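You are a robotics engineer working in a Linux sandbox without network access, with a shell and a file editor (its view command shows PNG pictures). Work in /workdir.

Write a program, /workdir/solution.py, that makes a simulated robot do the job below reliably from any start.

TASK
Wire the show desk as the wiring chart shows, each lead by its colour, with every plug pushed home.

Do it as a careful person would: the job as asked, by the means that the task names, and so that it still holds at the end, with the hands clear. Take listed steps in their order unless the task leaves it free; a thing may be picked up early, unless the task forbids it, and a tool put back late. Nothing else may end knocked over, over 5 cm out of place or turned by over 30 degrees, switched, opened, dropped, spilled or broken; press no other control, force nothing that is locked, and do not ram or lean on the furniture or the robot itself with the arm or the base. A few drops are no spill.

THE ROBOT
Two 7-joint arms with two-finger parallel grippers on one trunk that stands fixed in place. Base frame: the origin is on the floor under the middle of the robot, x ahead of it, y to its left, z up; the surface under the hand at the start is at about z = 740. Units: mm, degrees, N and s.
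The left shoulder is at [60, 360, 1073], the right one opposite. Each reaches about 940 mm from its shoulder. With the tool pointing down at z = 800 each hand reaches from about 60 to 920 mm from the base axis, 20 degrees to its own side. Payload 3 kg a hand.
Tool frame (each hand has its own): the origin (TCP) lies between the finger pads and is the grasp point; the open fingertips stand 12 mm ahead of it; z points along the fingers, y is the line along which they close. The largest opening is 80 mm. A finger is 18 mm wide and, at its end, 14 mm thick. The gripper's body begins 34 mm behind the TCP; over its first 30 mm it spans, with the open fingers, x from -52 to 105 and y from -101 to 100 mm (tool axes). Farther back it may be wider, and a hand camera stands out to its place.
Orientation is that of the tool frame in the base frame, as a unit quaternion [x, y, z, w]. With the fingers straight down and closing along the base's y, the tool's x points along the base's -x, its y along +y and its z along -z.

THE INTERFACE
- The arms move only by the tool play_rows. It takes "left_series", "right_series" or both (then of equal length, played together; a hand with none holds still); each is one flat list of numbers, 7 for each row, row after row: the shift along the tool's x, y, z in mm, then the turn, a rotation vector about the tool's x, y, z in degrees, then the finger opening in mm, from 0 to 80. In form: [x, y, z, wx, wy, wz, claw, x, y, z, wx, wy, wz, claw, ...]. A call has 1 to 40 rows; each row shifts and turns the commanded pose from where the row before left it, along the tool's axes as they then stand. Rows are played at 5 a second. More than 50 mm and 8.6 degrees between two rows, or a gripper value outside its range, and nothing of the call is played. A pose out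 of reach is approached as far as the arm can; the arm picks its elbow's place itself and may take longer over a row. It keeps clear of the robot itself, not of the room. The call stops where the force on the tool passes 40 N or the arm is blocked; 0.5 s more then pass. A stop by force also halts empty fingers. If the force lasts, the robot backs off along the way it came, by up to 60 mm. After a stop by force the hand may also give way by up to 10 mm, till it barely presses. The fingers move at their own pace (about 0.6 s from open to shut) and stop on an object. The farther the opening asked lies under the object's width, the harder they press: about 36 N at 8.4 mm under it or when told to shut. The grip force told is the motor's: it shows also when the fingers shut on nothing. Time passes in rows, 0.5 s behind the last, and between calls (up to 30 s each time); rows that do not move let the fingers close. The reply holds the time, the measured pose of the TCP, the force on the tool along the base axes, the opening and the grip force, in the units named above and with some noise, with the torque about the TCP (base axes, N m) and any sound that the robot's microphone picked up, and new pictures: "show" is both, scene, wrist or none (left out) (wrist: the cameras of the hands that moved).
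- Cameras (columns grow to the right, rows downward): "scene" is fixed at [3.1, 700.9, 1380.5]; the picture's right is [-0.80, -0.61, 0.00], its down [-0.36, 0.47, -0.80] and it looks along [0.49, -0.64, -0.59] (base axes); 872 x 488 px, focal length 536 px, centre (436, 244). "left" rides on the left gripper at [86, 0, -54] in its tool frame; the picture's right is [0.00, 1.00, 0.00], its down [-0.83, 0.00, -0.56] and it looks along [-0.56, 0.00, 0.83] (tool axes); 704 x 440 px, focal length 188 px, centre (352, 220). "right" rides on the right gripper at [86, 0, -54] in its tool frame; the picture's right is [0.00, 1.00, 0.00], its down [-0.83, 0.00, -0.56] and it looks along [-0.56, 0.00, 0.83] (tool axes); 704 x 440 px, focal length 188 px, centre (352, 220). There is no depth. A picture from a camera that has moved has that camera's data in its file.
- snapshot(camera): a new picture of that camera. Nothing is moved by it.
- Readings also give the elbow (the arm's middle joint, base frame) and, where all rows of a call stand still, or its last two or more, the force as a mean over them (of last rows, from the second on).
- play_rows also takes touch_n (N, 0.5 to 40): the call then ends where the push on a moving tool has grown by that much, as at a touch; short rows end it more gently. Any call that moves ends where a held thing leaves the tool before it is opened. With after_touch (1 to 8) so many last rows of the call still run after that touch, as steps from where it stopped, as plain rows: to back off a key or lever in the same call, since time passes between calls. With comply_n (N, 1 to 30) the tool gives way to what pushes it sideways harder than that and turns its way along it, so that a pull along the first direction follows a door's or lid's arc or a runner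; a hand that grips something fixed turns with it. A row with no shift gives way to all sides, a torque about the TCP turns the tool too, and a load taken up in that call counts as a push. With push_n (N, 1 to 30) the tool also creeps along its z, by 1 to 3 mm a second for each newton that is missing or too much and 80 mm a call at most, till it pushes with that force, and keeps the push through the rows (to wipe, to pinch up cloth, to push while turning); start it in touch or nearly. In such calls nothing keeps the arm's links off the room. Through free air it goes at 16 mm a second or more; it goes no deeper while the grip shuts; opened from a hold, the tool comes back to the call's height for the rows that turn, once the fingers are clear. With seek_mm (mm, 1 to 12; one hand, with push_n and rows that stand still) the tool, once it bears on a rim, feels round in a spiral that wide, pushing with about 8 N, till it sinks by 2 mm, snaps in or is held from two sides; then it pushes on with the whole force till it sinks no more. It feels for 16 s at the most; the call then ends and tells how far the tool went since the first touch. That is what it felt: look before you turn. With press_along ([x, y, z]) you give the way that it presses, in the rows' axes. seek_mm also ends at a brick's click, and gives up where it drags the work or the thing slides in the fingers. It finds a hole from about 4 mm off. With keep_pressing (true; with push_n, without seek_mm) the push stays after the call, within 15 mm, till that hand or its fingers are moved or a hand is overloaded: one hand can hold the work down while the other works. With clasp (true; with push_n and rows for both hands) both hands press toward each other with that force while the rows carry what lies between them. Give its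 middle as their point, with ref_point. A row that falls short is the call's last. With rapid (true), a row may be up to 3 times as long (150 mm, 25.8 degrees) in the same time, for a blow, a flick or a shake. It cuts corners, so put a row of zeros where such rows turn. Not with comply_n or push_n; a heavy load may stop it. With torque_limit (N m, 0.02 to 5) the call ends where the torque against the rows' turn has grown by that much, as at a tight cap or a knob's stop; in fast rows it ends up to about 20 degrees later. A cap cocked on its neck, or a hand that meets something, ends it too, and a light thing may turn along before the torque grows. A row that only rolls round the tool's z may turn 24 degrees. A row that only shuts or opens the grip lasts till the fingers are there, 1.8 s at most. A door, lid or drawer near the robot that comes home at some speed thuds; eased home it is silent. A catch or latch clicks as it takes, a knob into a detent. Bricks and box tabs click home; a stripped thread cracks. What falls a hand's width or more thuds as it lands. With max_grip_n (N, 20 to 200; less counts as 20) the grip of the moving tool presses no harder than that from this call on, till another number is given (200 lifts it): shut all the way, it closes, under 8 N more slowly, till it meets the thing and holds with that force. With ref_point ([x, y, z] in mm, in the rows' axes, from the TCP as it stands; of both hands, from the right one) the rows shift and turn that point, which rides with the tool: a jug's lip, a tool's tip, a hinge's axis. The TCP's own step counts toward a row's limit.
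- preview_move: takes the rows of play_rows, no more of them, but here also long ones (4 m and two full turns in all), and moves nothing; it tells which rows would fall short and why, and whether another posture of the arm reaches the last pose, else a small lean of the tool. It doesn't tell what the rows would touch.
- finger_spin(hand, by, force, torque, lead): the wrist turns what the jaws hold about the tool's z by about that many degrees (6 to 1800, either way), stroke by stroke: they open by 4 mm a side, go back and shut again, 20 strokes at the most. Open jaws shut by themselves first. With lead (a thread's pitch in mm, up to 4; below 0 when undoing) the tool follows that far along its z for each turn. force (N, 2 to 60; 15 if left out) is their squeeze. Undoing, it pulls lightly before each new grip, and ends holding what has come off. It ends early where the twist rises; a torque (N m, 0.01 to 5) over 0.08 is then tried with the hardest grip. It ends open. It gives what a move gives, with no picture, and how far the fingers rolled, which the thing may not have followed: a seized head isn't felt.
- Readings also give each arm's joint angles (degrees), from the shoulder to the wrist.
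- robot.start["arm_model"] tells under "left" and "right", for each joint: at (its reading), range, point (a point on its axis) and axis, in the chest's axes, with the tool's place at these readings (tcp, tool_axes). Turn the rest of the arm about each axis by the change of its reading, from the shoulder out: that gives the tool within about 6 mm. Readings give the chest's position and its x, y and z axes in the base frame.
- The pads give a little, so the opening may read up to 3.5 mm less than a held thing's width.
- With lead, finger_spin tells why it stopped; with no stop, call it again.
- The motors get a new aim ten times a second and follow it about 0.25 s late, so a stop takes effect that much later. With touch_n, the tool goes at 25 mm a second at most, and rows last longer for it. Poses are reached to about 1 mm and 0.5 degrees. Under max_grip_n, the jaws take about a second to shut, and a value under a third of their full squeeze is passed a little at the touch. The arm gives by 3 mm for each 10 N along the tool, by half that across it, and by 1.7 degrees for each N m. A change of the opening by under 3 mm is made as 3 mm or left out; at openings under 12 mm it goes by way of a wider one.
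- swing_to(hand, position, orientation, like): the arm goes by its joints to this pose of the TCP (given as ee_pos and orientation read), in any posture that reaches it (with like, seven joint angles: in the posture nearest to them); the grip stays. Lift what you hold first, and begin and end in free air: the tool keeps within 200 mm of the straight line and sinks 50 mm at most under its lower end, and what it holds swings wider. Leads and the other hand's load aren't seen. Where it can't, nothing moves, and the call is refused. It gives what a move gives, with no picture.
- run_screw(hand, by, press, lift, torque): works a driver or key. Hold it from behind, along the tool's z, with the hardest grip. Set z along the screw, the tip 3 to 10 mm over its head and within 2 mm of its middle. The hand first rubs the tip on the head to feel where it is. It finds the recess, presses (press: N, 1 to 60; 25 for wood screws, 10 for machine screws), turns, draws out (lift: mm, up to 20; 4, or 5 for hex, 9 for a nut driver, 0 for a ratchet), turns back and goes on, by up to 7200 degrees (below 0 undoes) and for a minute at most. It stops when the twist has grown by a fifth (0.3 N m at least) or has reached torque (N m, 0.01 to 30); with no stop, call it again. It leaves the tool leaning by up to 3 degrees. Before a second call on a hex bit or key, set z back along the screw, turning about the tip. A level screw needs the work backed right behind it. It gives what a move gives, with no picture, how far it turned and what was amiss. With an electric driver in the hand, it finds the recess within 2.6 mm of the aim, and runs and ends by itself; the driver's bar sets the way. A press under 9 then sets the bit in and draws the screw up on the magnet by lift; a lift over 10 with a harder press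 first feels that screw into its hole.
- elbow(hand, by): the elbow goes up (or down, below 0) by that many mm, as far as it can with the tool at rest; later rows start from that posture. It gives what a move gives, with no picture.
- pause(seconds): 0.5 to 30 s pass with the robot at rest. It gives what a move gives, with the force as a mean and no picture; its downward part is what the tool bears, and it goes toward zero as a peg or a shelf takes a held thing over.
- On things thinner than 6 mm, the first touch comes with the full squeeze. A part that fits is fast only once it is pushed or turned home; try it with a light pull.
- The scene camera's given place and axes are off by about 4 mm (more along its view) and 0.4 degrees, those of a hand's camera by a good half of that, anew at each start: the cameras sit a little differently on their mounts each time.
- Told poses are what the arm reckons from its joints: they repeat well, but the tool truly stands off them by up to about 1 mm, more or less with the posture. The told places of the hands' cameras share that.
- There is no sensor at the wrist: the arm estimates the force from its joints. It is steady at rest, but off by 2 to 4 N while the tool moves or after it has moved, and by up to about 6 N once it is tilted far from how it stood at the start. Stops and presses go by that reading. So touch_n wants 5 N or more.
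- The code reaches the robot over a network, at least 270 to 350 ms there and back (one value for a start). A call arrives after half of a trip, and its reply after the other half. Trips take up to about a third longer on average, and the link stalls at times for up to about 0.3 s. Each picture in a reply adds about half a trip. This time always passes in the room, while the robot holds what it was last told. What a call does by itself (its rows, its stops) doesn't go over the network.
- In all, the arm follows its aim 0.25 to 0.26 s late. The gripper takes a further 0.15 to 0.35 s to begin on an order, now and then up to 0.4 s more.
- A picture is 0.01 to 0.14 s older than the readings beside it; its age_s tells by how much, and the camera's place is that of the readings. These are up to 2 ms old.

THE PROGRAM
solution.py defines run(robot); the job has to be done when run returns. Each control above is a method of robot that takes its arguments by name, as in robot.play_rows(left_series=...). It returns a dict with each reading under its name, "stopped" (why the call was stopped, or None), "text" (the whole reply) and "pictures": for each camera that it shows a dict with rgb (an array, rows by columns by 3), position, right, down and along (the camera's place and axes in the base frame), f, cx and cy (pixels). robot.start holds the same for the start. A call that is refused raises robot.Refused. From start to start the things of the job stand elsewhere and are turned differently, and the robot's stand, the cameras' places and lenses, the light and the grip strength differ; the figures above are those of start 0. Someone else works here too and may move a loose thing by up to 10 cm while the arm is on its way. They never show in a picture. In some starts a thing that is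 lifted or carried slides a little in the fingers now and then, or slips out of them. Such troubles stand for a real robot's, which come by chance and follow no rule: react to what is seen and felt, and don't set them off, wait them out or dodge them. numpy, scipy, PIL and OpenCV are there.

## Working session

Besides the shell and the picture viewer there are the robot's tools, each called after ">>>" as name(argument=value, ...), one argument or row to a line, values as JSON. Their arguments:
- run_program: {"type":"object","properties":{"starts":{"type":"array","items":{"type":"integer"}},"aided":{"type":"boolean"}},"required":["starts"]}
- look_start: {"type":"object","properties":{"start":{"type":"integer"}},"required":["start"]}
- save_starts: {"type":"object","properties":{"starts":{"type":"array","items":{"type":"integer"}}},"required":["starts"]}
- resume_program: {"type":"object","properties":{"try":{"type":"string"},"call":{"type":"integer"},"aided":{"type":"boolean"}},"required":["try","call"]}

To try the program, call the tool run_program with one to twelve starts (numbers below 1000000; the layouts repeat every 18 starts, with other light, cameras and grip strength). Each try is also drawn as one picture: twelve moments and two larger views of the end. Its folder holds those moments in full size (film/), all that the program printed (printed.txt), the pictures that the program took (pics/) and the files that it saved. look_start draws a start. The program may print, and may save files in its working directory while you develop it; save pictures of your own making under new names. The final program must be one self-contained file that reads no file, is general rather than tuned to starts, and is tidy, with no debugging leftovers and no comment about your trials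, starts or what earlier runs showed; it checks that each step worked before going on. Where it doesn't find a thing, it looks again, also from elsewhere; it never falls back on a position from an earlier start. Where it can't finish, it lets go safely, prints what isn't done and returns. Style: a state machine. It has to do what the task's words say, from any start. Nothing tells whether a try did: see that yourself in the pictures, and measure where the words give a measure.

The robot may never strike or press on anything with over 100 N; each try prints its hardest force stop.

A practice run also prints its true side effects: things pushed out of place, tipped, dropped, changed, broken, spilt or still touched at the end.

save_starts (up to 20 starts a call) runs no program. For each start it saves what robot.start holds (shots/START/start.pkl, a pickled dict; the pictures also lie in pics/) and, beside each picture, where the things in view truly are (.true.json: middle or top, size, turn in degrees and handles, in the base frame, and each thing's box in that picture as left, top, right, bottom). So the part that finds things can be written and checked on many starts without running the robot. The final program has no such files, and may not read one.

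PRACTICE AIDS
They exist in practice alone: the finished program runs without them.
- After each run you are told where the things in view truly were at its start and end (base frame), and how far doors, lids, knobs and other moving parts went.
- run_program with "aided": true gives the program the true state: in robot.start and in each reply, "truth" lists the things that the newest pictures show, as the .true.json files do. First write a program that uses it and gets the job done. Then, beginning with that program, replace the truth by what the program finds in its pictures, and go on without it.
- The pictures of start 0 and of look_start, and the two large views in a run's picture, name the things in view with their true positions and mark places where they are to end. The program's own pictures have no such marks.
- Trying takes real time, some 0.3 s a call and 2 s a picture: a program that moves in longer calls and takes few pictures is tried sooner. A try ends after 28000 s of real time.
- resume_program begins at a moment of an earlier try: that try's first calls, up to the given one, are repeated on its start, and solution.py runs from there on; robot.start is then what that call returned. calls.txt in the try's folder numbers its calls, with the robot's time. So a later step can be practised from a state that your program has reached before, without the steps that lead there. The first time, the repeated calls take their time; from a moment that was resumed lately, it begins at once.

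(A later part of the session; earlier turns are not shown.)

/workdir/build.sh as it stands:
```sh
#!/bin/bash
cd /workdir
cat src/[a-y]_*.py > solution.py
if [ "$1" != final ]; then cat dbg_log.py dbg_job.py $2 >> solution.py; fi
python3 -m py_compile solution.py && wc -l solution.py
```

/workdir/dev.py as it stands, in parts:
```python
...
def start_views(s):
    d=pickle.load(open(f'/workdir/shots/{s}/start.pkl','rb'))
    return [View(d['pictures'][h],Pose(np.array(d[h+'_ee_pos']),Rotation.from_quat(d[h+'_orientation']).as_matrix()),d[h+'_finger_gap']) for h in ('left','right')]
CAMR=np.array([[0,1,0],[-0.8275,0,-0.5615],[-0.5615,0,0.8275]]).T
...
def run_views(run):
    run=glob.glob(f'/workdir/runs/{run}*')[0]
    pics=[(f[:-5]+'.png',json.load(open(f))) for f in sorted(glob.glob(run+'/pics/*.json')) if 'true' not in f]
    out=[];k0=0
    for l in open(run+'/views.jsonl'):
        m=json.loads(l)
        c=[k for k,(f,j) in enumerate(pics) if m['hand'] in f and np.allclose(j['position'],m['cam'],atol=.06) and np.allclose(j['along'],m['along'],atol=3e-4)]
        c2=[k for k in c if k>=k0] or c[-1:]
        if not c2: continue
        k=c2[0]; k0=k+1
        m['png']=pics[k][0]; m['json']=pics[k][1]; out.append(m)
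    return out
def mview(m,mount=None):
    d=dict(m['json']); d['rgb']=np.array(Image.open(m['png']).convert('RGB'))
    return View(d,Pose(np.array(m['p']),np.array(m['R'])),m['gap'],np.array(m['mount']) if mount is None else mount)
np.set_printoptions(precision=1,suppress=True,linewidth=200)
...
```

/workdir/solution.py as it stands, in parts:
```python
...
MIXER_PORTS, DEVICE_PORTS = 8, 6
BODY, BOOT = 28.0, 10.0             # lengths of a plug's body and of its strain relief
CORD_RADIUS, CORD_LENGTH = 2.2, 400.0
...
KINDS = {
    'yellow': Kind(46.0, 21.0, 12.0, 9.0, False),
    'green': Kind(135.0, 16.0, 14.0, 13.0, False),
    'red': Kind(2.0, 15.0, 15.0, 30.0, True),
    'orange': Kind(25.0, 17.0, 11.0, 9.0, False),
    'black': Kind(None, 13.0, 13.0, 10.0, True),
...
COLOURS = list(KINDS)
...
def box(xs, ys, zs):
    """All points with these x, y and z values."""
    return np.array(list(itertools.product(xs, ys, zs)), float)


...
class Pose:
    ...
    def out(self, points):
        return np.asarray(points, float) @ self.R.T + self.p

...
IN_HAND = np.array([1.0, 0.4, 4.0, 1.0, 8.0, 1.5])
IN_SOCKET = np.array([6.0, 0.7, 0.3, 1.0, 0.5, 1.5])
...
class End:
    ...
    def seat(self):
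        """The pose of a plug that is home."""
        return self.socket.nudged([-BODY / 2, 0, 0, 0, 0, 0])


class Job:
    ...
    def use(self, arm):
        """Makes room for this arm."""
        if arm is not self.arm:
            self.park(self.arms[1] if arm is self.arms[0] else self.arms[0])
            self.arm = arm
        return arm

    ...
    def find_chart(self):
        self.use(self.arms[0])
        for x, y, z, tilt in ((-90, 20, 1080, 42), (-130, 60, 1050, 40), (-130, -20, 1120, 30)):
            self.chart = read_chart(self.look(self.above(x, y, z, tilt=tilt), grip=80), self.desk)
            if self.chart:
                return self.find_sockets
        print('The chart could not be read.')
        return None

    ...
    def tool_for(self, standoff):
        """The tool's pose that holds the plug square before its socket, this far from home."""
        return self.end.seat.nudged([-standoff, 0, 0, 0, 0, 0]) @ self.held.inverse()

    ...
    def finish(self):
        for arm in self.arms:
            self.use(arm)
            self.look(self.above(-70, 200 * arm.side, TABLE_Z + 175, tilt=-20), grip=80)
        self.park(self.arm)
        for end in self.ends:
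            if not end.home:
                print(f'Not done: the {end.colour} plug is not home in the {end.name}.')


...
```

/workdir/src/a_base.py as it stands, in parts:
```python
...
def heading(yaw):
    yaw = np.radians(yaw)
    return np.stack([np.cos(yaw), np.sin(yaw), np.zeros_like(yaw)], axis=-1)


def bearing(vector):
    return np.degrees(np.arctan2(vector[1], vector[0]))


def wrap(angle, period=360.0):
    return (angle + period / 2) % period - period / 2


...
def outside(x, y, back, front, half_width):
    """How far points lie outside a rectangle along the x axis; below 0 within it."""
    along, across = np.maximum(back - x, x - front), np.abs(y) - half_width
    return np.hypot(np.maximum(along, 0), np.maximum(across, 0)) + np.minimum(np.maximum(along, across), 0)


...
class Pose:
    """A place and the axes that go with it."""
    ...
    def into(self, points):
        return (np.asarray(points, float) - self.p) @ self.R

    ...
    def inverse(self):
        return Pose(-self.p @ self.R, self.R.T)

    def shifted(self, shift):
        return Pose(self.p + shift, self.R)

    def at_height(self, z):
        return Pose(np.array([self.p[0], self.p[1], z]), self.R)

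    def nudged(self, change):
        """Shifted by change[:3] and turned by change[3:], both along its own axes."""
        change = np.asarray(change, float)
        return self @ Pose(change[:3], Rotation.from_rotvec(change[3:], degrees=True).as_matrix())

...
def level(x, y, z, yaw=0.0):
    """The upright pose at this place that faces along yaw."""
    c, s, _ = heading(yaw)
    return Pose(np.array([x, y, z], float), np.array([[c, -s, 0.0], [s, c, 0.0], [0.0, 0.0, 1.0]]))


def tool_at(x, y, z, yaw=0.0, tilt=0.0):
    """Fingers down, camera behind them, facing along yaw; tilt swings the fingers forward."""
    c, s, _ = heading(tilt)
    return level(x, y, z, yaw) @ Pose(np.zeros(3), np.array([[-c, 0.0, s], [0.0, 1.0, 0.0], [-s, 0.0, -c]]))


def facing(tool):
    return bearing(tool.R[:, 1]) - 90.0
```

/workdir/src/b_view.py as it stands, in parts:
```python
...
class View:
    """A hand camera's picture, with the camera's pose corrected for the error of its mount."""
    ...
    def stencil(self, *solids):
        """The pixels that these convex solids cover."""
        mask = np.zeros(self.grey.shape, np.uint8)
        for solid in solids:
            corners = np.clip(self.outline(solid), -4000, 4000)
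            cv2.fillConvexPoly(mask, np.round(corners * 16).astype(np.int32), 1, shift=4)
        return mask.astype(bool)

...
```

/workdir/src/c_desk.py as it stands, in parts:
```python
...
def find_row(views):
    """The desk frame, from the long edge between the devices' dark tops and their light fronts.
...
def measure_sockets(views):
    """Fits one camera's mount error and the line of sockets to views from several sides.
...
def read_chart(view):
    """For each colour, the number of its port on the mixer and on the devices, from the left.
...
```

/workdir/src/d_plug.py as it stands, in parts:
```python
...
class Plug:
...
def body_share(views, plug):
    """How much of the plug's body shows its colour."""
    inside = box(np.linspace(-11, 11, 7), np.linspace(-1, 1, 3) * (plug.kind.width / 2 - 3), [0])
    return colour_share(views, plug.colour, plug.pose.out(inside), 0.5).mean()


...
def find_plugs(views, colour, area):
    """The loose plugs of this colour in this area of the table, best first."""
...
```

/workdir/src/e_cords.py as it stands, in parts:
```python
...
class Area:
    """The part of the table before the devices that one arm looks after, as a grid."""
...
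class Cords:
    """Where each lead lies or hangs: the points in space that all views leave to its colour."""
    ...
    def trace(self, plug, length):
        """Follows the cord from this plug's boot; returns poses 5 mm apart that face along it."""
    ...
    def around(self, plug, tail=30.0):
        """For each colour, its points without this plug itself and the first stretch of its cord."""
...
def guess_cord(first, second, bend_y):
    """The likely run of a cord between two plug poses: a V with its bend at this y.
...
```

```bash
cd /workdir &&
cat > src/f_grasp.py <<'E'

# ---------------------------------------------------------------------------------- grasps

PAD, FINGER, FINGERTIP = 9.0, 14.0, 12.0    # a finger's half width, its thickness, its end past the TCP
TILT, GRIP_BACK = 8.0, 3.0                  # the usual grasp: the TCP lies this far behind a body's middle
ON_THE_TABLE, OVER_A_CORD = 1.2, 5.4        # heights of the fingertips
CORD_GAP = 14.0

HAND_POINTS = np.vstack([
    box([-21, 21], np.linspace(-102, 102, 35), [-34]),
    box([-26, 26], np.linspace(-102, 102, 35), [-50, -90]),
    box([-52], [-30, 0, 30], [-47, -80]),
    box([70, 105], [-16, 16], [-35, -50]),
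])


@dataclass
class Grasp:
    tool: Pose
    gap: float
    cost: float = 0.0
    path: tuple = ()                # for a tug: the tool's poses as it draws the cord along


def reach_down(point, yaw, tilt=TILT, tips=ON_THE_TABLE):
    """The tool over this point, with its fingertips at the height tips."""
    c, s, _ = heading(tilt)
    return tool_at(point[0], point[1], tips + FINGERTIP * c + PAD * s, yaw, tilt)


def usual_grasp(plug):
    return reach_down(plug.pose.out([-GRIP_BACK, 0, 0]), plug.pose.yaw)


def hand_room(tool, gap):
    """The least distance of the hand from the devices and from what stands on them or out of them."""
    fingers = tool.out(box([-PAD, PAD], np.array([-1, 1]) * (gap / 2 + FINGER), [-8, FINGERTIP]))
    x, _, z = tool.out(HAND_POINTS).T
    steps = ((-BODY - BOOT, SOCKET_HEIGHT + 5), (0.0, DEVICE_HEIGHT + 3), (42.0, DEVICE_HEIGHT + 100))
    return min(-fingers[:, 0].max(), *(np.maximum(front - x, z - top).min() for front, top in steps))


def finger_room(tool, gap, points):
    """How far these points stay from the fingers and the space between them, all the way down."""
    lowest = tool.out([PAD, 0, FINGERTIP])
    x, y, z = level(*lowest, facing(tool)).into(points).T
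    slant = np.clip(z, 0, None) * np.tan(np.radians(-tool.pitch))
    room = outside(x, y, -slant, 2 * PAD, gap / 2 + FINGER + np.clip(z - 22, 0, 17))
    return room[z > -CORD_RADIUS - 0.5].min(initial=np.inf)


def over_plug(plug, points):
    """How far each point lies outside the plug's body and tip, seen from above."""
    x, y, _ = plug.pose.into(points).T
    return np.minimum(outside(x, y, -BODY / 2, BODY / 2, plug.kind.width / 2),
                      outside(x, y, 0, BODY / 2 + plug.kind.tip, 3.5))


def hindrance(plug, points, blur=2.0):
    """How likely things at these points are to bar the fingers from this plug, from 0 to 1."""
    x, y, _ = plug.pose.into(points).T
    beside = expit(-outside(x, y, -BODY / 2, 7, plug.kind.width / 2 + 20) / blur)
    over = expit(-(over_plug(plug, points) + 1) / blur)
    return np.maximum(over, beside * np.where(points[:, 2] > 8, 1.0, 0.3)).max(initial=0.0)


def plan_grasp(plug, cords, solids):
    """The best way to take this plug and nothing else, clear of the cords and solids; or None."""
    kind = plug.kind
    cords, solids = (points[np.hypot(*(points - plug.pose.p)[:, :2].T) < 70] for points in (cords, solids))
    if abs(plug.pose.yaw) > 110 or (over_plug(plug, cords[cords[:, 2] > plug.pose.p[2] - 9]) < -1).any():
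        return None
    choices = ([(skew, abs(skew) / 60) for skew in range(-30, 31, 6)],
               [(TILT, 0.0), (12.0, 0.05), (16.0, 0.12)],
               [(GRIP_BACK, 0.0), (7.0, 0.1), (0.0, 0.1)],
               [(ON_THE_TABLE, 0.0), (OVER_A_CORD, 0.4 if kind.round else 0.3)],
               [(9.0, 0.0), (5.5, 0.08)])
    options = sorted((sum(cost for _, cost in option), *(value for value, _ in option))
                     for option in itertools.product(*choices))
    for cost, skew, tilt, back, tips, slack in options:
        c, s, _ = heading(abs(skew))
        gap = (kind.width + 2 * PAD * s) / c + slack
        tips = max(tips, plug.pose.p[2] - kind.height / 2)
        tool = reach_down(plug.pose.out([-back, 0, 0]), plug.pose.yaw + skew, tilt, tips)
        if (cost < 0.8 and finger_room(tool, gap, cords) > 0.5 and finger_room(tool, gap, solids) > 2
                and hand_room(tool, gap) > 4):
            return Grasp(tool, gap, cost)
    return None


def plan_tug(plug, cords, solids, anchor):
    """How to draw a plug that can't be gripped to a free place by its cord; or None.

    anchor: where the lead's other end is.
    """
    reach = 170.0
    others = np.vstack([*cords.around(plug, reach).values(), solids])
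    others = others[np.hypot(*(others - plug.pose.p)[:, :2].T) < reach + 150]
    aloft = others[others[:, 2] > 12]
    options = []
    for k, spot in list(enumerate(cords.trace(plug, reach)))[2::2]:
        tool = reach_down(spot.p, wrap(spot.yaw, 180.0))
        if (hand_room(tool, CORD_GAP) < 5 or finger_room(tool, CORD_GAP, others) < 1
                or finger_room(tool, CORD_GAP, np.vstack([solids, plug.top()])) < 4):
            continue
        link = (spot.p - plug.pose.p)[:2]
        for angle, distance in itertools.product(range(-80, 81, 20), (35, 55, 80, 110)):
            moves = []
            for gone in np.linspace(0, distance, 5)[1:]:
                lag = 2 * np.arctan(np.tan(np.radians(angle) / 2) * np.exp(-gone / np.linalg.norm(link)))
                hand = spot.p + gone * heading(bearing(link) + angle)
                moves.append(level(*hand, angle - np.degrees(lag)) @ level(*-spot.p))
            drawn = Plug(plug.colour, moves[-1] @ plug.pose)
            slack = CORD_LENGTH - 5 * k - np.linalg.norm(hand - anchor)
            if hand[0] > -270 and slack > 40 and hand_room(usual_grasp(drawn), 30) > 12:
                cost = hindrance(drawn, others, 5.0) + distance / 800 + k / 120 + abs(drawn.pose.yaw) / 250
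                options.append((cost, tool, moves))
    best = None
    for cost, tool, moves in sorted(options, key=lambda option: option[0]):
        if best and cost > best.cost:
            break
        path = tuple((move @ tool).shifted([0, 0, 7.0]) for move in moves)
        if any(hand_room(pose, CORD_GAP) < 5 or finger_room(pose, CORD_GAP, solids) < 3 for pose in path):
            continue
        cost += 0.3 * any(finger_room(pose, 5.0, aloft) < 0 for pose in path)
        cost += 0.1 * sum((over_plug(Plug(plug.colour, move @ plug.pose), others) < 0).any() for move in moves)
        if best is None or cost < best.cost:
            best = Grasp(tool, CORD_GAP, cost, path)
    return best

E
cat > src/g_order.py <<'E'

# ---------------------------------------------------------------------------------- the order

@dataclass(eq=False)
class End:
    """A socket that the chart wants filled, and the plug that is meant for it."""
    colour: str
    name: str
    arm: 'Arm'
    y: float
    plug: Plug = None               # as last seen
    partner: 'End' = None
    home: bool = False
    tries: int = 0
    set_aside: int = 0
    missed: bool = False            # the last grasp failed

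    @property
    def seat(self):
        """The pose of a plug that is home."""
        return level(-BODY / 2, self.y, SOCKET_HEIGHT)

    @property
    def pose(self):
        return self.plug.pose if self.plug else self.seat

    @property
    def in_socket(self):
        return self.plug is not None and np.linalg.norm(self.plug.pose.p - self.seat.p) < 12


class Planner:
    """Weighs the orders in which the loose plugs could go in by how many get covered on the way."""

    def __init__(self, ends, loose, cords):
        self.ends, self.loose, self.cords = ends, loose, cords
        self.around = {end: cords[end.arm].around(end.plug) for end in loose}
        nothing = np.zeros((0, 3))
        self.by_panel = {end: plan_grasp(end.plug, nothing, nothing) for end in loose}
        self.grasps = {end: plan_grasp(end.plug, np.vstack(list(self.around[end].values())), self.solids(end))
                       for end in loose}

    def solids(self, end):
        """The points of all plugs but this end's."""
        return np.vstack([np.zeros((0, 3))] + [other.plug.top() for other in self.ends if other.plug and other is not end])

    def bend(self, end, poses):
        """The y of a lead's bend once its ends are at these poses."""
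        pair = (end, end.partner)
        points = self.cords[end.arm].points[end.colour]
        if all(poses[e].p[2] == SOCKET_HEIGHT or e.home for e in pair) or not len(points):
            return np.mean([poses[e].p[1] for e in pair])
        far = sum(np.linalg.norm(points - e.pose.p, axis=1) for e in pair)
        y = points[np.abs(far - min(far.max(), CORD_LENGTH + 30)).argmin(), 1]
        for e in pair:
            forward, sideways, _ = poses[e].p - e.pose.p
            y += 0.5 * sideways + 0.3 * forward * np.sign(e.y - e.partner.y)
        return y

    def risks(self, colour, moved):
        """How much this lead hinders each loose plug, once the ends in moved have these poses."""
        pair = [end for end in self.ends if end.colour == colour]
        poses = {end: moved.get(end, end.pose) for end in pair}
        tops = {end: Plug(colour, poses[end]).top() for end in pair}
        guessed = any(end in moved for end in pair)
        if guessed:
            cord, blur = guess_cord(*poses.values(), self.bend(pair[0], poses))
        risks = []
        for end in self.loose:
            plug = Plug(end.colour, moved.get(end, end.pose))
            if guessed:
                far = np.linalg.norm(cord - plug.pose.p, axis=1) > 70 if end in pair else slice(None)
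                risk = hindrance(plug, cord[far], blur[far])
            else:
                risk = hindrance(plug, self.around[end][colour])
            risks.append(max(risk, hindrance(plug, np.vstack([tops[other] for other in pair if other is not end]))))
        return np.array(risks)

    def costs(self, aside):
        """For each loose end, the cost of the best order that begins with it.

        aside: the poses to which plugs are moved beforehand, by their ends.
        """
        count = len(self.loose)
        sets, bits = np.arange(1 << count), np.arange(count)[:, None]
        done = sets >> bits & 1
        step = np.zeros(done.shape)
        for colour in COLOURS:
            own = [k for k, end in enumerate(self.loose) if end.colour == colour]
            for state in itertools.product((0, 1), repeat=len(own)):
                seated = {self.loose[k]: self.loose[k].seat for k, flag in zip(own, state) if flag}
                step[:, (done[own].T == state).all(axis=1)] += self.risks(colour, {**aside, **seated})[:, None]
        for k, end in enumerate(self.loose):
            if end not in aside:
                step[k] += self.by_panel[end].cost if self.by_panel[end] else 1.0
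            if not aside:
                step[k, 0] = self.grasps[end].cost if self.grasps[end] else 1.0
        step = np.minimum(step, 1.0) * (1 + 0.05 * done.sum(axis=0))
        for k, end in enumerate(self.loose):
            if end.partner in self.loose:       # the first end to move drags the other along
                forward, sideways, _ = end.seat.p - aside.get(end, end.pose).p
                inward = sideways * np.sign(end.partner.y - end.y)
                drag = forward / 400 + max(inward / 400, -inward / 1000)
                step[k] += drag * (1 - done[self.loose.index(end.partner)])
        to_go = np.zeros(len(sets))
        for _ in self.loose:
            total = np.where(done, np.inf, step + to_go[sets | 1 << bits])
            to_go = np.append(total.min(axis=0)[:-1], 0.0)
        return dict(zip(self.loose, total[:, 0]))

    def free_spots(self, end):
        """The poses on the table where this end's plug could be laid down, nearest first."""
        points = np.vstack([*self.around[end].values(), self.solids(end)])
        spots = [level(x, end.pose.p[1] + y, end.plug.kind.height / 2)
                 for x in (-70, -100, -135, -170, -205) for y in range(-100, 101, 20)]
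        spots = [spot for spot in spots if hindrance(Plug(end.colour, spot), points) < 0.05
                 and np.linalg.norm(spot.p - end.partner.pose.p) < 0.7 * CORD_LENGTH]
        return sorted(spots, key=lambda spot: np.linalg.norm(spot.p - end.pose.p))

    def next_move(self, arm):
        """The end to take next, and where to lay its plug aside (None: it goes into its socket).

        arm: the one that is at work, and goes on where it is all the same.
        """
        costs = self.costs({})
        first = min(costs, key=lambda end: costs[end] + 0.05 * (end.arm is not arm) + 0.1 * end.tries)
        best = (costs[first], first, None)
        for end, risk in zip(self.loose, self.risks(first.colour, {first: first.seat})):
            if end is not first and risk > 0.4 and self.grasps[first] and self.grasps[end] and end.set_aside < 2:
                for spot in self.free_spots(end)[:24]:
                    shift = spot.p - end.pose.p
                    cost = 0.3 + self.grasps[end].cost + np.linalg.norm(shift) / 600 + max(shift[0], 0) / 400
                    cost += min(self.costs({end: spot}).values())
                    best = min(best, (cost, end, spot), key=lambda move: move[0])
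        return best[1:]

E
cat > src/m_arm.py <<'E'

# ---------------------------------------------------------------------------------- the arms

class Arm:
    """One arm: its last reading, the pose it was last told, and moves to poses in its frame."""

    def __init__(self, robot, name):
        self.robot, self.name = robot, name
        self.side = 1 if name == 'left' else -1
        self.frame = level(0, 0, TABLE_HEIGHT)      # the desk frame as this arm reckons it
        self.mount = np.zeros(6)                    # the error of its camera's mount
        self._note(robot.start)
        self.aim, self.grip = self.pose, min(self.gap, 80.0)

    def _note(self, reply):
        self.reply = reply
        self.pose = self.frame.inverse() @ Pose(np.array(reply[self.name + '_ee_pos'], float),
                                                Rotation.from_quat(reply[self.name + '_orientation']).as_matrix())
        self.gap = float(reply[self.name + '_finger_gap'])

    def shift_frame(self, origin):
        """Takes this pose as the origin of the desk frame from now on."""
        self.frame = self.frame @ origin
        self.pose, self.aim = origin.inverse() @ self.pose, origin.inverse() @ self.aim

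    def off_by(self, pose):
        """How far the tool stands from this pose, in mm and in degrees."""
        return (np.linalg.norm(pose.p - self.pose.p),
                np.degrees(Rotation.from_matrix(pose.R.T @ self.pose.R).magnitude()))

    def corrected(self, pose):
        """The aim that brings the tool to this nearby pose, given how far it stands off its aim now."""
        return pose.shifted(self.aim.p - self.pose.p)

    def play(self, rows, end, **options):
        """Plays rows that lead to the pose end; True if nothing stopped them."""
        series = {self.name + '_series': [float(x) for row in rows for x in row]}
        self._note(self.robot.play_rows(**series, **options))
        shift, angle = self.off_by(end)
        stopped = bool(self.reply['stopped'])
        self.aim = self.pose if stopped or shift > 2.5 or angle > 1.0 else end
        return not stopped

    def move(self, *poses, grip=None, step=40.0, rest=0, look=False, **options):
        """Goes through these poses in straight lines; True if nothing stopped it."""
        self.grip = self.grip if grip is None else float(np.clip(grip, 0, 80))
        rows, ends, here = [], [], self.aim
        for pose in poses:
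            spin = Rotation.from_matrix(here.R.T @ pose.R).as_rotvec(degrees=True)
            count = int(np.ceil(max(np.linalg.norm(pose.p - here.p) / step, np.linalg.norm(spin) / 7, 1)))
            shift = (pose.p - here.p) / count
            for _ in range(count):
                change = np.concatenate([shift @ here.R, spin / count])
                here = here.nudged(change)
                rows.append([*change, self.grip])
                ends.append(here)
        for _ in range(max(rest, int(look))):
            rows.append([0.0] * 6 + [self.grip])
            ends.append(here)
        for first in range(0, len(rows), 40):
            last = min(first + 40, len(rows))
            if look and last == len(rows):
                options['show'] = 'wrist'
            if not self.play(rows[first:last], ends[last - 1], **options):
                return False
        return True

    def feel(self, *poses, force=9.0, **options):
        """Goes slowly through these poses and stops at a touch; True if there was none."""
        return self.move(*poses, step=10.0, touch_n=force, **options)

    def view(self):
        """The picture of this hand's camera as it stands now."""
        picture = (self.reply.get('pictures') or {}).get(self.name)
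        if picture is None:
            picture = self.robot.snapshot(camera=self.name)['pictures'][self.name]
        return View(picture, self.frame, self.pose, self.gap, self.mount)

    def look(self, *poses, **options):
        self.move(*poses, look=True, **options)
        return self.view()

    def rise(self, z):
        """Goes straight up to at least this height."""
        if self.aim.p[2] < z:
            self.move(self.aim.at_height(z), step=20.0)

    def park(self):
        rest = self.frame.inverse() @ tool_at(420.0, 400.0 * self.side, TABLE_HEIGHT + 310)
        if self.off_by(rest)[0] > 10:
            self.move(self.aim.at_height(max(self.aim.p[2], 210.0)), rest)

E
cat > src/p_job.py <<'E'

# ---------------------------------------------------------------------------------- the job

HOVER_Z, CARRY_Z, TRAVEL_Z, SURVEY_Z = 63.0, 75.0, 140.0, 160.0     # heights of the TCP
MAX_TRIES = 8


class Job:
    """The state machine: each state is a method that returns the next one, or None at the end."""

    def __init__(self, robot):
        self.robot = robot
        self.arms = [Arm(robot, name) for name in ('left', 'right')]
        self.arm = None             # the arm that is out over the desk
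        self.chart = None
        self.ends = []
        self.cords = {}             # what each arm's last survey showed
        self.fresh = set()          # the arms whose survey is newer than the last handling
        self.searches = 0           # surveys in a row that missed a plug
        self.planner = None
        self.end = None             # the end in hand, with its grasp and where to lay it down
        self.grasp = self.spot = None
        self.held = None            # the pose of the held plug in the tool's frame
        self.pushes = 0

    def run(self):
        state = self.find_desk
        while state:
            try:
                state = state()
            except self.robot.Refused as refusal:
                print(f'A move was refused: {refusal}')
                state = {self.finish: None, self.give_up: self.finish}.get(state, self.give_up)
        if not self.ends:
            print('Not done: no lead is plugged in.')
        for end in self.ends:
            if not end.home:
                print(f'Not done: the {end.colour} plug is not home in the {end.name}.')

    def use(self, arm):
        """Makes room for this arm."""
        if arm is not self.arm:
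            self.arms[self.arms.index(arm) - 1].park()
            self.arm = arm
        return arm

    # ------------------------------------------------------------------ the desk and its chart

    def find_desk(self):
        row = find_row([arm.view() for arm in self.arms])
        for x in (420.0, 560.0):
            row = row or find_row([arm.look(tool_at(x, 220.0 * arm.side, 340.0)) for arm in self.arms])
        if row is None:
            print('The devices were not found.')
            return self.finish
        for arm in self.arms:
            arm.shift_frame(row)
        return self.find_chart

    def find_chart(self):
        for x, y, z, tilt in ((-90, 20, 340, 42), (-130, 60, 310, 40), (-130, -20, 380, 30), (-70, -40, 300, 45)):
            self.chart = read_chart(self.use(self.arms[y < 0]).look(tool_at(x, y, z, tilt=tilt), grip=80))
            if self.chart:
                return self.find_sockets
        print('The chart could not be read.')
        return self.finish

    def find_sockets(self):
        left, right = self.arms
        views = {left: [], right: []}
        for shift in (0, 25, -25):
            found = {}
            for arm in (left, right):
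                self.use(arm).move(tool_at(-110, 0, 210, tilt=15), grip=80)
                for y, yaw in ((20, 0), (110, 28), (130, -28), (290, -28), (340, 6), (310, 24)):
                    x, aside, _ = -105 * heading(yaw * arm.side)
                    views[arm].append(arm.look(tool_at(x, arm.side * y + aside + shift, 105, arm.side * yaw, 22)))
                found[arm] = measure_sockets(views[arm])
            if all(found.values()) and self.assign_sockets({arm: found[arm][2] for arm in found}):
                for arm, (mount, origin, _) in found.items():
                    arm.mount = mount
                    arm.shift_frame(origin)
                return self.survey
        print('The sockets were not found.')
        return self.finish

    def assign_sockets(self, found):
        """Makes the ends from the sockets that each arm saw; False unless they are all there."""
        left, right = self.arms
        ys = [*found[left], *(y for y in found[right] if y < found[left][-1] - 15)]
        if len(ys) != MIXER_PORTS + DEVICE_PORTS:
            return False
        first = int(np.argmin([np.ptp(np.diff(ys[k:k + MIXER_PORTS])) for k in range(DEVICE_PORTS + 1)]))
        mixer, devices = ys[first:first + MIXER_PORTS], ys[:first] + ys[first + MIXER_PORTS:]
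        if np.ptp(np.diff(mixer)) > 8:
            return False
        for colour, (on_mixer, on_device) in self.chart.items():
            arm = left if on_device < first else right
            pair = []
            for name, y in (('mixer', mixer[on_mixer]), ('device', devices[on_device])):
                own = min(found[arm], key=lambda other: abs(other - y))
                pair.append(End(colour, name, arm, own if abs(own - y) < 8 else y))
            pair[0].partner, pair[1].partner = pair[1], pair[0]
            self.ends += pair
        return True

    # ------------------------------------------------------------------ looking and choosing

    def survey(self):
        """Looks over this arm's half of the desk: which plugs are home, and where the rest lie."""
        arm = self.arm
        dx, dy = ((0, 0), (-30, 60), (-15, -60))[self.searches % 3]
        spots = [tool_at(x + dx, (y + dy) * arm.side, SURVEY_Z, tilt=-18) for x, y in ((-45, 70), (-150, 215), (-45, 360))]
        if arm.off_by(spots[0])[0] > arm.off_by(spots[-1])[0]:
            spots.reverse()
        arm.rise(CARRY_Z + 15)
        views = [arm.look(spot, grip=80) for spot in spots]
        area = Area(arm.side)
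        self.cords[arm] = Cords(views, area)
        ends = [end for end in self.ends if end.arm is arm]
        for end in ends:
            self.check_socket(views, end)
        for colour in COLOURS:
            empty = sorted((end for end in ends if end.colour == colour and not end.plug), key=lambda end: end.y)
            plugs = find_plugs(views, colour, area)[:len(empty)] if empty else []
            plugs.sort(key=lambda plug: plug.pose.p[1])
            if 0 < len(plugs) < len(empty):
                empty = [min(empty, key=lambda end: abs(end.y - plugs[0].pose.p[1]))]
            for end, plug in zip(empty, plugs):
                end.plug = plug
        if self.searches < 2 and any(not end.plug and end.tries < MAX_TRIES for end in ends):
            self.searches += 1
            return self.survey
        self.searches = 0
        self.fresh.add(arm)
        return self.choose

    @staticmethod
    def check_socket(views, end):
        """Notes whether this end's socket has its plug in it, and whether that is home."""
        end.plug = None
        if end.tries:
            plug = fit_plug(views, end.colour, end.seat, IN_SOCKET)
            clear = plug.match > 0.7
            if body_share(views, plug) > 0.5 and (clear or end.home):
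                end.plug = plug if clear else Plug(end.colour, end.seat)
        end.home = end.home and end.plug is not None and end.plug.pose.p[0] > end.seat.p[0] - 2.0

    def choose(self):
        todo = [end for end in self.ends if not end.home and end.tries < MAX_TRIES]
        stale = [arm for arm in self.arms if arm not in (self.cords if todo else self.fresh)]
        if stale:
            self.use(stale[0])
            return self.survey
        if not todo:
            return self.finish
        self.planner = Planner(self.ends, [end for end in todo if end.plug], self.cords)
        urgent = [end for end in todo if end.in_socket]
        if urgent or not self.planner.loose:
            end, self.spot = (urgent or todo)[0], None
        else:
            end, self.spot = self.planner.next_move(self.arm)
        if self.use(end.arm) not in self.fresh:
            return self.survey
        self.end, self.grasp = end, self.planner.grasps.get(end)
        end.tries += 1
        if self.grasp is None or end.missed:
            self.grasp = self.plan_rescue(end) or self.grasp
        if self.grasp is None:
            return self.choose
        self.fresh.clear()
        return self.tug if self.grasp.path else self.pick

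    def plan_rescue(self, end):
        """A tug for a plug that can't be gripped or, along its cord, for one that can't be seen."""
        cords, plug = self.cords[end.arm], end.plug
        if plug is None:
            path = cords.trace(end.partner.plug, CORD_LENGTH + 40) if end.partner.plug else []
            if len(path) < 20:
                return None
            plug = Plug(end.colour, path[-1].nudged([-BODY / 2, 0, KINDS[end.colour].height / 2, 0, 0, 0]))
        return plan_tug(plug, cords, self.planner.solids(end), end.partner.pose.p)

    # ------------------------------------------------------------------ handling

    def hover(self, **options):
        tool = self.grasp.tool
        return self.arm.move(tool.at_height(TRAVEL_Z), tool.at_height(max(HOVER_Z, tool.p[2] + 30)),
                             grip=self.grasp.gap, step=30.0, rest=2, **options)

    def close(self):
        """Feels down to the grasp and shuts the fingers; False if something was in their way."""
        arm, tool = self.arm, self.grasp.tool
        arm.feel(arm.corrected(tool))
        if arm.pose.p[2] > tool.p[2] + 3.0:
            return False
        return arm.move(grip=0, rest=2)

    def tug(self):
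        arm = self.arm
        self.end.missed = False
        if self.hover() and self.close() and 1.0 < arm.gap < 2 * CORD_RADIUS + 1.5:
            arm.feel(arm.aim.shifted([0, 0, 7.0]), *self.grasp.path, self.grasp.path[-1].shifted([0, 0, -5.0]))
        return self.let_go

    def pick(self):
        arm, end, plug = self.arm, self.end, self.end.plug
        if not self.hover(look=True):
            return self.survey
        seen = fit_plug([arm.view()], plug.colour, plug.pose, UNDER_HAND)
        if seen.match < 0.5 or np.linalg.norm(seen.pose.p - plug.pose.p) > 3.5:
            return self.survey
        end.missed = not self.close() or abs(arm.gap - (plug.kind.width - 1.1)) > 1.2
        if end.missed:
            return self.let_go
        ahead = (plug.pose.p - arm.pose.p) @ heading(plug.pose.yaw)
        fingers = level(*arm.pose.p[:2], plug.pose.p[2], facing(arm.pose))
        self.held = arm.pose.inverse() @ fingers.nudged([ahead, 0, 0, 0, -plug.pose.pitch, 0])
        self.pushes = 0
        return self.push if end.in_socket else self.lift

    def holding(self):
        return self.arm.gap > KINDS[self.end.colour].width - 4

    def see_held(self):
        """Updates where the plug sits in the fingers; False unless it could go in like that."""
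        arm, colour = self.arm, self.end.colour
        view = arm.view()
        pads = [arm.pose.out(box([-PAD - 1, PAD + 1], side * np.array([0, FINGER]) + side * arm.gap / 2, [-11, 13]))
                for side in (-1, 1)]
        view.open = ~view.stencil(*pads) if colour == 'black' else np.ones_like(view.open)
        plug = fit_plug([view], colour, arm.pose @ self.held, IN_HAND, 8.0)
        self.held = arm.pose.inverse() @ plug.pose
        home = self.tool_for(0.0)
        return self.holding() and plug.match > 0.7 and -5 < -home.pitch < 24 and hand_room(home, arm.gap) > 1

    def tool_for(self, standoff):
        """The tool's pose that holds the plug square before its socket, this far from home."""
        return self.end.seat.shifted([-standoff, 0, 0]) @ self.held.inverse()

    def standoff(self):
        return self.end.seat.p[0] - (self.arm.pose @ self.held).p[0]

    def lift(self):
        arm = self.arm
        arm.move(arm.aim.shifted(-8 * heading(facing(arm.aim))).at_height(CARRY_Z), step=15.0)
        if not self.holding():
            return self.let_go
        return self.lay_down if self.spot else self.carry

    def carry(self):
        above = self.tool_for(KINDS[self.end.colour].tip + 6).at_height(CARRY_Z)
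        return self.line_up if self.arm.move(above, step=20.0, look=True) and self.see_held() else self.lay_down

    def line_up(self):
        arm, tip = self.arm, KINDS[self.end.colour].tip
        if not (arm.feel(self.tool_for(tip + 6), force=12.0, look=True) and self.see_held()):
            return self.lay_down
        arm.move(arm.corrected(self.tool_for(tip + 3)), rest=1)
        return self.push

    def push(self):
        arm, end, tip = self.arm, self.end, KINDS[self.end.colour].tip
        self.pushes += 1
        arm.play([[0.0] * 7] * 10, arm.aim, push_n=30, seek_mm=2 + 2 * self.pushes, press_along=arm.pose.R[0].tolist())
        snapped = 'snap' in arm.reply['text']
        if not snapped and self.holding() and self.standoff() < tip - 3:
            arm.feel(arm.aim.shifted([self.standoff() + 7, 0, 0]), force=35.0)
            snapped = 'snap' in arm.reply['text']
        end.home = self.standoff() < (4.0 if snapped else 1.0)
        if end.home or not self.holding():
            return self.let_go
        arm.move(arm.aim.shifted([self.standoff() - tip - 6, 0, 0]), step=8.0, look=True)
        return self.line_up if self.see_held() and self.pushes < 3 else self.lay_down

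    def lay_down(self):
        arm, end = self.arm, self.end
        if self.holding():
            end.set_aside += self.spot is not None
            spots = [self.spot] if self.spot else self.planner.free_spots(end)
            tool = usual_grasp(Plug(end.colour, spots[0] if spots else level(-120, arm.pose.p[1], 0)))
            arm.rise(CARRY_Z)
            arm.move(tool.at_height(CARRY_Z), step=20.0)
            arm.feel(tool.at_height(max(tool.p[2], min(self.grasp.tool.p[2], tool.p[2] + 4)) + 0.5))
        return self.let_go

    def let_go(self):
        arm = self.arm
        if arm.grip == 0:
            arm.move(grip=max(arm.gap + 6, CORD_GAP), rest=2)
        arm.rise(CARRY_Z + 15)
        return self.survey

    def give_up(self):
        if self.arm and self.arm.grip == 0:
            self.spot = None
            self.lay_down()
            self.let_go()
        return self.finish

    def finish(self):
        for arm in self.arms:
            arm.park()
        return None


def run(robot):
    Job(robot).run()
E
cat > dbg_log.py <<'E'

import json as _json, sys as _sys, time as _time
_view0=Arm.view
TAG=['']
def _view(self):
    v=_view0(self)
    cam=self.frame@v.told
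    with open('views.jsonl','a') as f:
        f.write(_json.dumps(dict(hand=self.name,tag=TAG[0],t=self.reply['time_s'],cam=cam.p.tolist(),along=cam.R[:,2].tolist(),p=v.tool.p.tolist(),R=v.tool.R.tolist(),gap=v.gap,mount=list(map(float,self.mount)),
            frame=[*self.frame.p.tolist(),self.frame.yaw],truth=[t for t in self.reply.get('truth',[]) if 'plug' in t['name']]))+'\n')
    NV[0]+=1
    return v
NV=[0]; NC=[0]
Arm.view=_view
E
cat > dbg_job.py <<'E'

def _log(*a):
    with open('log.txt','a') as f: f.write(' '.join(str(x) for x in a)+'\n')
np.set_printoptions(precision=1,suppress=True,linewidth=200)
_play0=Arm.play
def _play(self,rows,end,**o):
    ok=_play0(self,rows,end,**o)
    extra=[l for l in self.reply['text'].split('\n') if l.startswith(('heard','the ','stopped')) ]
    extra=[e.replace('the commanded pose is now the measured one','').replace('tool went since the first touch','').replace('it sank and bears again, or is held from two sides','sank')[:130] for e in extra]
    if extra or 'push_n' in o: _log('     !',self.reply['time_s'],self.pose.p,'F',self.reply[self.name+'_force'],'gap',self.gap,extra)
    elif self.off_by(end)[0]>3 or self.off_by(end)[1]>2: _log('     ! short',self.reply['time_s'],self.pose.p,np.array(self.off_by(end)))
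    return ok
Arm.play=_play
_fit0=fit_plug
def fit_plug(views,colour,guess,freedom,*a,**k):
    r=_fit0(views,colour,guess,freedom,*a,**k)
    d=guess.inverse()@r.pose
    if freedom is IN_HAND or freedom is UNDER_HAND:
        _log('     fit','hand' if freedom is IN_HAND else 'hover',d.p,Rotation.from_matrix(d.R).as_rotvec(degrees=True),'m %.2f'%r.match,'v',NV[0]-1)
    if freedom is IN_SOCKET: SEAT.append(f'{colour[:3]}{d.p[0]:+.1f}/{r.match:.2f}/{body_share(views,r):.2f}')
    return r
SEAT=[]
def _nm(e): return ('K' if e.colour=='black' else e.colour[0].upper())+e.name[0]
def _run(self):
    state=self.find_desk; n=0
    while state:
        name=state.__name__; TAG[0]=name+(' '+_nm(self.end) if self.end else ''); t0=_time.process_time()
        state=state(); a=self.arm; n+=1
        s=f"{a.reply['time_s'] if a else 0} {name}"
        if name=='find_chart': s+=f' {self.chart}'
        if name=='find_sockets': s+=' '+' '.join(f'{x.frame.p} {x.frame.yaw:.2f} {x.mount}' for x in self.arms)+' '+' '.join(f'{_nm(e)}{e.y:.1f}' for e in self.ends)
        if name=='survey':
            s+=f' v{NV[0]-3} '+' '.join(f'{_nm(e)}'+('=' if e.home else f'({e.plug.pose.p[0]:.0f},{e.plug.pose.p[1]:.0f},{e.plug.pose.p[2]:.1f},{e.plug.pose.yaw:.0f},{e.plug.match:.2f})' if e.plug else '?') for e in self.ends if e.arm is a)+' | '+' '.join(SEAT); SEAT.clear()
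        if name=='choose' and state in (self.pick,self.tug,self.choose):
            g=self.grasp; P=self.planner
            s+=f' {_nm(self.end)} try{self.end.tries}'+(f' ASIDE {self.spot.p}' if self.spot else '')
            if g: s+=f' at {g.tool.p} yaw {facing(g.tool):.0f} tilt {-g.tool.pitch:.0f} gap {g.gap:.0f} cost {g.cost:.2f}'+(f' TUG to {g.path[-1].p}' if g.path else '')
            s+=' | '+' '.join(f'{_nm(e)}:'+(f'{x.cost:.1f}' if x else 'X') for e,x in P.grasps.items() if not x or x.cost>0)
        if name in ('pick','push','tug','lay_down'): s+=f' tcp {a.pose.p} yaw {facing(a.pose):.1f} tilt {-a.pose.pitch:.1f} gap {a.gap}'
        if name=='push': s+=f' standoff {self.standoff():.1f}'
        if name in ('survey','choose'): s+=f' cpu {_time.process_time()-t0:.1f}'
        if not (name in('lift','carry','line_up','let_go') and state.__name__ in ('carry','line_up','push','survey')): _log(s,'->',state.__name__ if state else None)
        if n>400: break
    left=[_nm(e) for e in self.ends if not e.home]
    _log('END',left); print('left:',left)
Job.run=_run
E
python3 - <<'E'
import re
s=open('/workdir/dev.py').read()
s=s.replace("return [View(d['pictures'][h],Pose(np.array(d[h+'_ee_pos']),Rotation.from_quat(d[h+'_orientation']).as_matrix()),d[h+'_finger_gap']) for h in ('left','right')]",
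"F=level(0,0,740)\n    return [View(d['pictures'][h],F,F.inverse()@Pose(np.array(d[h+'_ee_pos']),Rotation.from_quat(d[h+'_orientation']).as_matrix()),d[h+'_finger_gap'],np.zeros(6)) for h in ('left','right')]")
s=s.replace("return View(d,Pose(np.array(m['p']),np.array(m['R'])),m['gap'],np.array(m['mount']) if mount is None else mount)",
"return View(d,level(*m['frame']),Pose(np.array(m['p']),np.array(m['R'])),m['gap'],np.array(m['mount']) if mount is None else mount)")
s=s.replace("run=glob.glob(f'/workdir/runs/{run}*')[0]","run=f'/workdir/runs/{run}'")
s=s.replace("if not c2: continue","if not c2: out.append(m); continue")
open('/workdir/dev.py','w').write(s)
E
./build.sh && python3 - <<'E'
import os; os.chdir('/workdir')
from dev import *
for s in (0,4,13): 
    t=time.time(); r=find_row(start_views(s)); print(r.p,r.yaw,time.time()-t)
t=tool_at(1,2,3,30,8); print(facing(t),t.pitch,t.R[:,2], reach_down([0,0],0).out(box([-9,9],[0],[12])))
E
```

```text
1381 solution.py
[544.   4.   0.] 0.0 1.1295700073242188
[696. -96.   0.] 0.0 0.9503750801086426
[ 598. -138.    0.] 0.0 0.9694132804870605
30.000000000000014 -8.0 [ 0.1  0.1 -1. ] [[10.6  0.   3.7]
 [-7.2  0.   1.2]]
```

>>> run_program(
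  starts=[0,4,8,14],
  aided=true,
)

```text
start 0: the program ran to its end; ended at 761 s after 301 calls; force stops 0; side effects: none; picture: runs/006_start0/film.png
truly, at the start (base frame, mm): yellow lead middle [346.0, 232.0, 743.0]; yellow plug middle [472.0, 252.0, 746.0], turned -95.0 degrees; yellow plug middle [467.0, 192.0, 746.0], turned -95.0 degrees; green lead middle [334.0, 414.0, 743.0]; green plug middle [464.0, 411.0, 747.0], turned -105.0 degrees; green plug middle [449.0, 353.0, 747.0], turned -105.0 degrees; red lead middle [343.0, 100.0, 743.0]; red plug middle [473.0, 115.0, 747.0], turned -97.0 degrees; red plug middle [467.0, 56.0, 747.0], turned -97.0 degrees; orange lead middle [263.0, -58.0, 743.0]; orange plug middle [392.0, -38.0, 745.0], turned -94.0 degrees; orange plug middle [382.0, -99.0, 746.0], turned -96.0 degrees; black lead middle [374.0, -117.0, 743.0]; black plug middle [500.0, -99.0, 746.0], turned -97.0 degrees; black plug middle [497.0, -160.0, 746.0], turned -96.0 degrees; blue lead middle [337.0, -372.0, 743.0]
truly, at the end (base frame, mm): yellow lead middle [426.0, 261.0, 756.0]; yellow plug middle [530.0, 397.0, 772.0], turned -89.0 degrees; yellow plug middle [530.0, 140.0, 772.0], turned -90.0 degrees; green lead middle [425.0, 236.0, 754.0]; green plug middle [532.0, 351.0, 772.0], turned -89.0 degrees; green plug middle [532.0, 102.0, 772.0], turned -90.0 degrees; red lead middle [423.0, 162.0, 757.0]; red plug middle [541.0, 260.0, 772.0], turned -90.0 degrees; red plug middle [541.0, 64.0, 772.0], turned -90.0 degrees; orange lead middle [414.0, -70.0, 755.0]; orange plug middle [530.0, 26.0, 772.0], turned -89.0 degrees; orange plug middle [530.0, -165.0, 772.0], turned -91.0 degrees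; black lead middle [394.0, -202.0, 748.0]; black plug middle [485.0, -84.0, 747.0], turned -56.0 degrees; black plug middle [531.0, -255.0, 772.0], turned -90.0 degrees; blue lead middle [423.0, -216.0, 758.0]
left: ['Km']

start 4: the program ran to its end; ended at 1131 s after 438 calls; force stops 0; side effects: none; picture: runs/006_start4/film.png
truly, at the start (base frame, mm): yellow lead middle [534.0, 148.0, 743.0]; yellow plug middle [657.0, 113.0, 746.0], turned -119.0 degrees; yellow plug middle [628.0, 61.0, 746.0], turned -119.0 degrees; green lead middle [477.0, 268.0, 743.0]; green plug middle [602.0, 307.0, 747.0], turned -86.0 degrees; green plug middle [606.0, 247.0, 747.0], turned -86.0 degrees; red lead middle [510.0, 20.0, 743.0]; red plug middle [639.0, -6.0, 747.0], turned -115.0 degrees; red plug middle [613.0, -61.0, 747.0], turned -115.0 degrees; orange lead middle [437.0, -325.0, 743.0]; orange plug middle [537.0, -244.0, 745.0], turned -65.0 degrees; orange plug middle [563.0, -299.0, 745.0], turned -65.0 degrees; black lead middle [501.0, -196.0, 743.0]; black plug middle [620.0, -148.0, 746.0], turned -82.0 degrees; black plug middle [629.0, -208.0, 746.0], turned -82.0 degrees; blue lead middle [495.0, -489.0, 743.0]
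truly, at the end (base frame, mm): yellow lead middle [581.0, 150.0, 758.0]; yellow plug middle [680.0, 298.0, 773.0], turned -91.0 degrees; yellow plug middle [680.0, 40.0, 772.0], turned -90.0 degrees; green lead middle [573.0, 127.0, 755.0]; green plug middle [682.0, 251.0, 772.0], turned -89.0 degrees; green plug middle [682.0, 2.0, 772.0], turned -90.0 degrees; red lead middle [581.0, 88.0, 757.0]; red plug middle [691.0, 160.0, 772.0], turned -90.0 degrees; red plug middle [691.0, -36.0, 772.0], turned -90.0 degrees; orange lead middle [565.0, -169.0, 755.0]; orange plug middle [680.0, -74.0, 772.0], turned -89.0 degrees; orange plug middle [681.0, -265.0, 772.0], turned -90.0 degrees; black lead middle [502.0, -132.0, 744.0]; black plug middle [629.0, -101.0, 747.0], turned -83.0 degrees; black plug middle [576.0, -51.0, 748.0], turned -59.0 degrees; blue lead middle [573.0, -316.0, 757.0]
left: ['Km', 'Kd']

start 8: the program ran to its end; ended at 737 s after 272 calls; force stops 0; side effects: none; picture: runs/006_start8/film.png
truly, at the start (base frame, mm): yellow lead middle [375.0, 98.0, 743.0]; yellow plug middle [501.0, 122.0, 746.0], turned -93.0 degrees; yellow plug middle [498.0, 62.0, 746.0], turned -93.0 degrees; green lead middle [361.0, 310.0, 743.0]; green plug middle [488.0, 280.0, 747.0], turned -117.0 degrees; green plug middle [461.0, 226.0, 747.0], turned -117.0 degrees; red lead middle [373.0, -41.0, 743.0]; red plug middle [495.0, 6.0, 747.0], turned -82.0 degrees; red plug middle [503.0, -53.0, 747.0], turned -82.0 degrees; orange lead middle [319.0, -161.0, 743.0]; orange plug middle [445.0, -139.0, 745.0], turned -94.0 degrees; orange plug middle [441.0, -199.0, 745.0], turned -94.0 degrees; black lead middle [431.0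, -169.0, 744.0]; black plug middle [552.0, -129.0, 746.0], turned -88.0 degrees; black plug middle [554.0, -190.0, 746.0], turned -88.0 degrees; blue lead middle [368.0, -326.0, 743.0]
truly, at the end (base frame, mm): yellow lead middle [474.0, 162.0, 757.0]; yellow plug middle [580.0, 297.0, 772.0], turned -89.0 degrees; yellow plug middle [580.0, 40.0, 772.0], turned -90.0 degrees; green lead middle [474.0, 139.0, 756.0]; green plug middle [582.0, 251.0, 772.0], turned -91.0 degrees; green plug middle [582.0, 2.0, 772.0], turned -91.0 degrees; red lead middle [474.0, 60.0, 757.0]; red plug middle [591.0, 160.0, 772.0], turned -90.0 degrees; red plug middle [591.0, -36.0, 772.0], turned -90.0 degrees; orange lead middle [465.0, -163.0, 755.0]; orange plug middle [580.0, -74.0, 772.0], turned -89.0 degrees; orange plug middle [580.0, -264.0, 772.0], turned -92.0 degrees; black lead middle [496.0, -147.0, 778.0]; black plug middle [580.0, -112.0, 772.0], turned -90.0 degrees; black plug middle [575.0, -192.0, 746.0], turned -57.0 degrees; blue lead middle [474.0, -317.0, 757.0]
left: ['Kd']

start 14: the program ran to its end; ended at 946 s after 369 calls; force stops 0; side effects: none; picture: runs/006_start14/film.png
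truly, at the start (base frame, mm): yellow lead middle [483.0, -16.0, 744.0]; yellow plug middle [561.0, 86.0, 746.0], turned -53.0 degrees; yellow plug middle [598.0, 38.0, 746.0], turned -51.0 degrees; green lead middle [424.0, 160.0, 743.0]; green plug middle [548.0, 201.0, 747.0], turned -85.0 degrees; green plug middle [553.0, 142.0, 747.0], turned -85.0 degrees; red lead middle [429.0, -48.0, 745.0]; red plug middle [560.0, -25.0, 747.0], turned -91.0 degrees; red plug middle [554.0, -85.0, 747.0], turned -98.0 degrees; orange lead middle [428.0, -335.0, 743.0]; orange plug middle [553.0, -312.0, 745.0], turned -93.0 degrees; orange plug middle [550.0, -371.0, 745.0], turned -93.0 degrees; black lead middle [418.0, -190.0, 743.0]; black plug middle [541.0, -151.0, 746.0], turned -86.0 degrees; black plug middle [545.0, -211.0, 746.0], turned -86.0 degrees; blue lead middle [349.0, -347.0, 743.0]
truly, at the end (base frame, mm): yellow lead middle [514.0, 116.0, 751.0]; yellow plug middle [630.0, 247.0, 772.0], turned -88.0 degrees; yellow plug middle [611.0, 6.0, 746.0], turned -91.0 degrees; green lead middle [523.0, 92.0, 755.0]; green plug middle [632.0, 201.0, 772.0], turned -89.0 degrees; green plug middle [632.0, -47.0, 772.0], turned -92.0 degrees; red lead middle [490.0, -50.0, 750.0]; red plug middle [580.0, -11.0, 748.0], turned -112.0 degrees; red plug middle [641.0, -86.0, 772.0], turned -90.0 degrees; orange lead middle [504.0, -311.0, 748.0]; orange plug middle [621.0, -297.0, 745.0], turned -102.0 degrees; orange plug middle [631.0, -315.0, 772.0], turned -90.0 degrees; black lead middle [492.0, -321.0, 750.0]; black plug middle [569.0, -178.0, 747.0], turned -47.0 degrees; black plug middle [631.0, -404.0, 772.0], turned -91.0 degrees; blue lead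 middle [524.0, -368.0, 757.0]
left: ['Ym', 'Rd', 'Om', 'Km']
```

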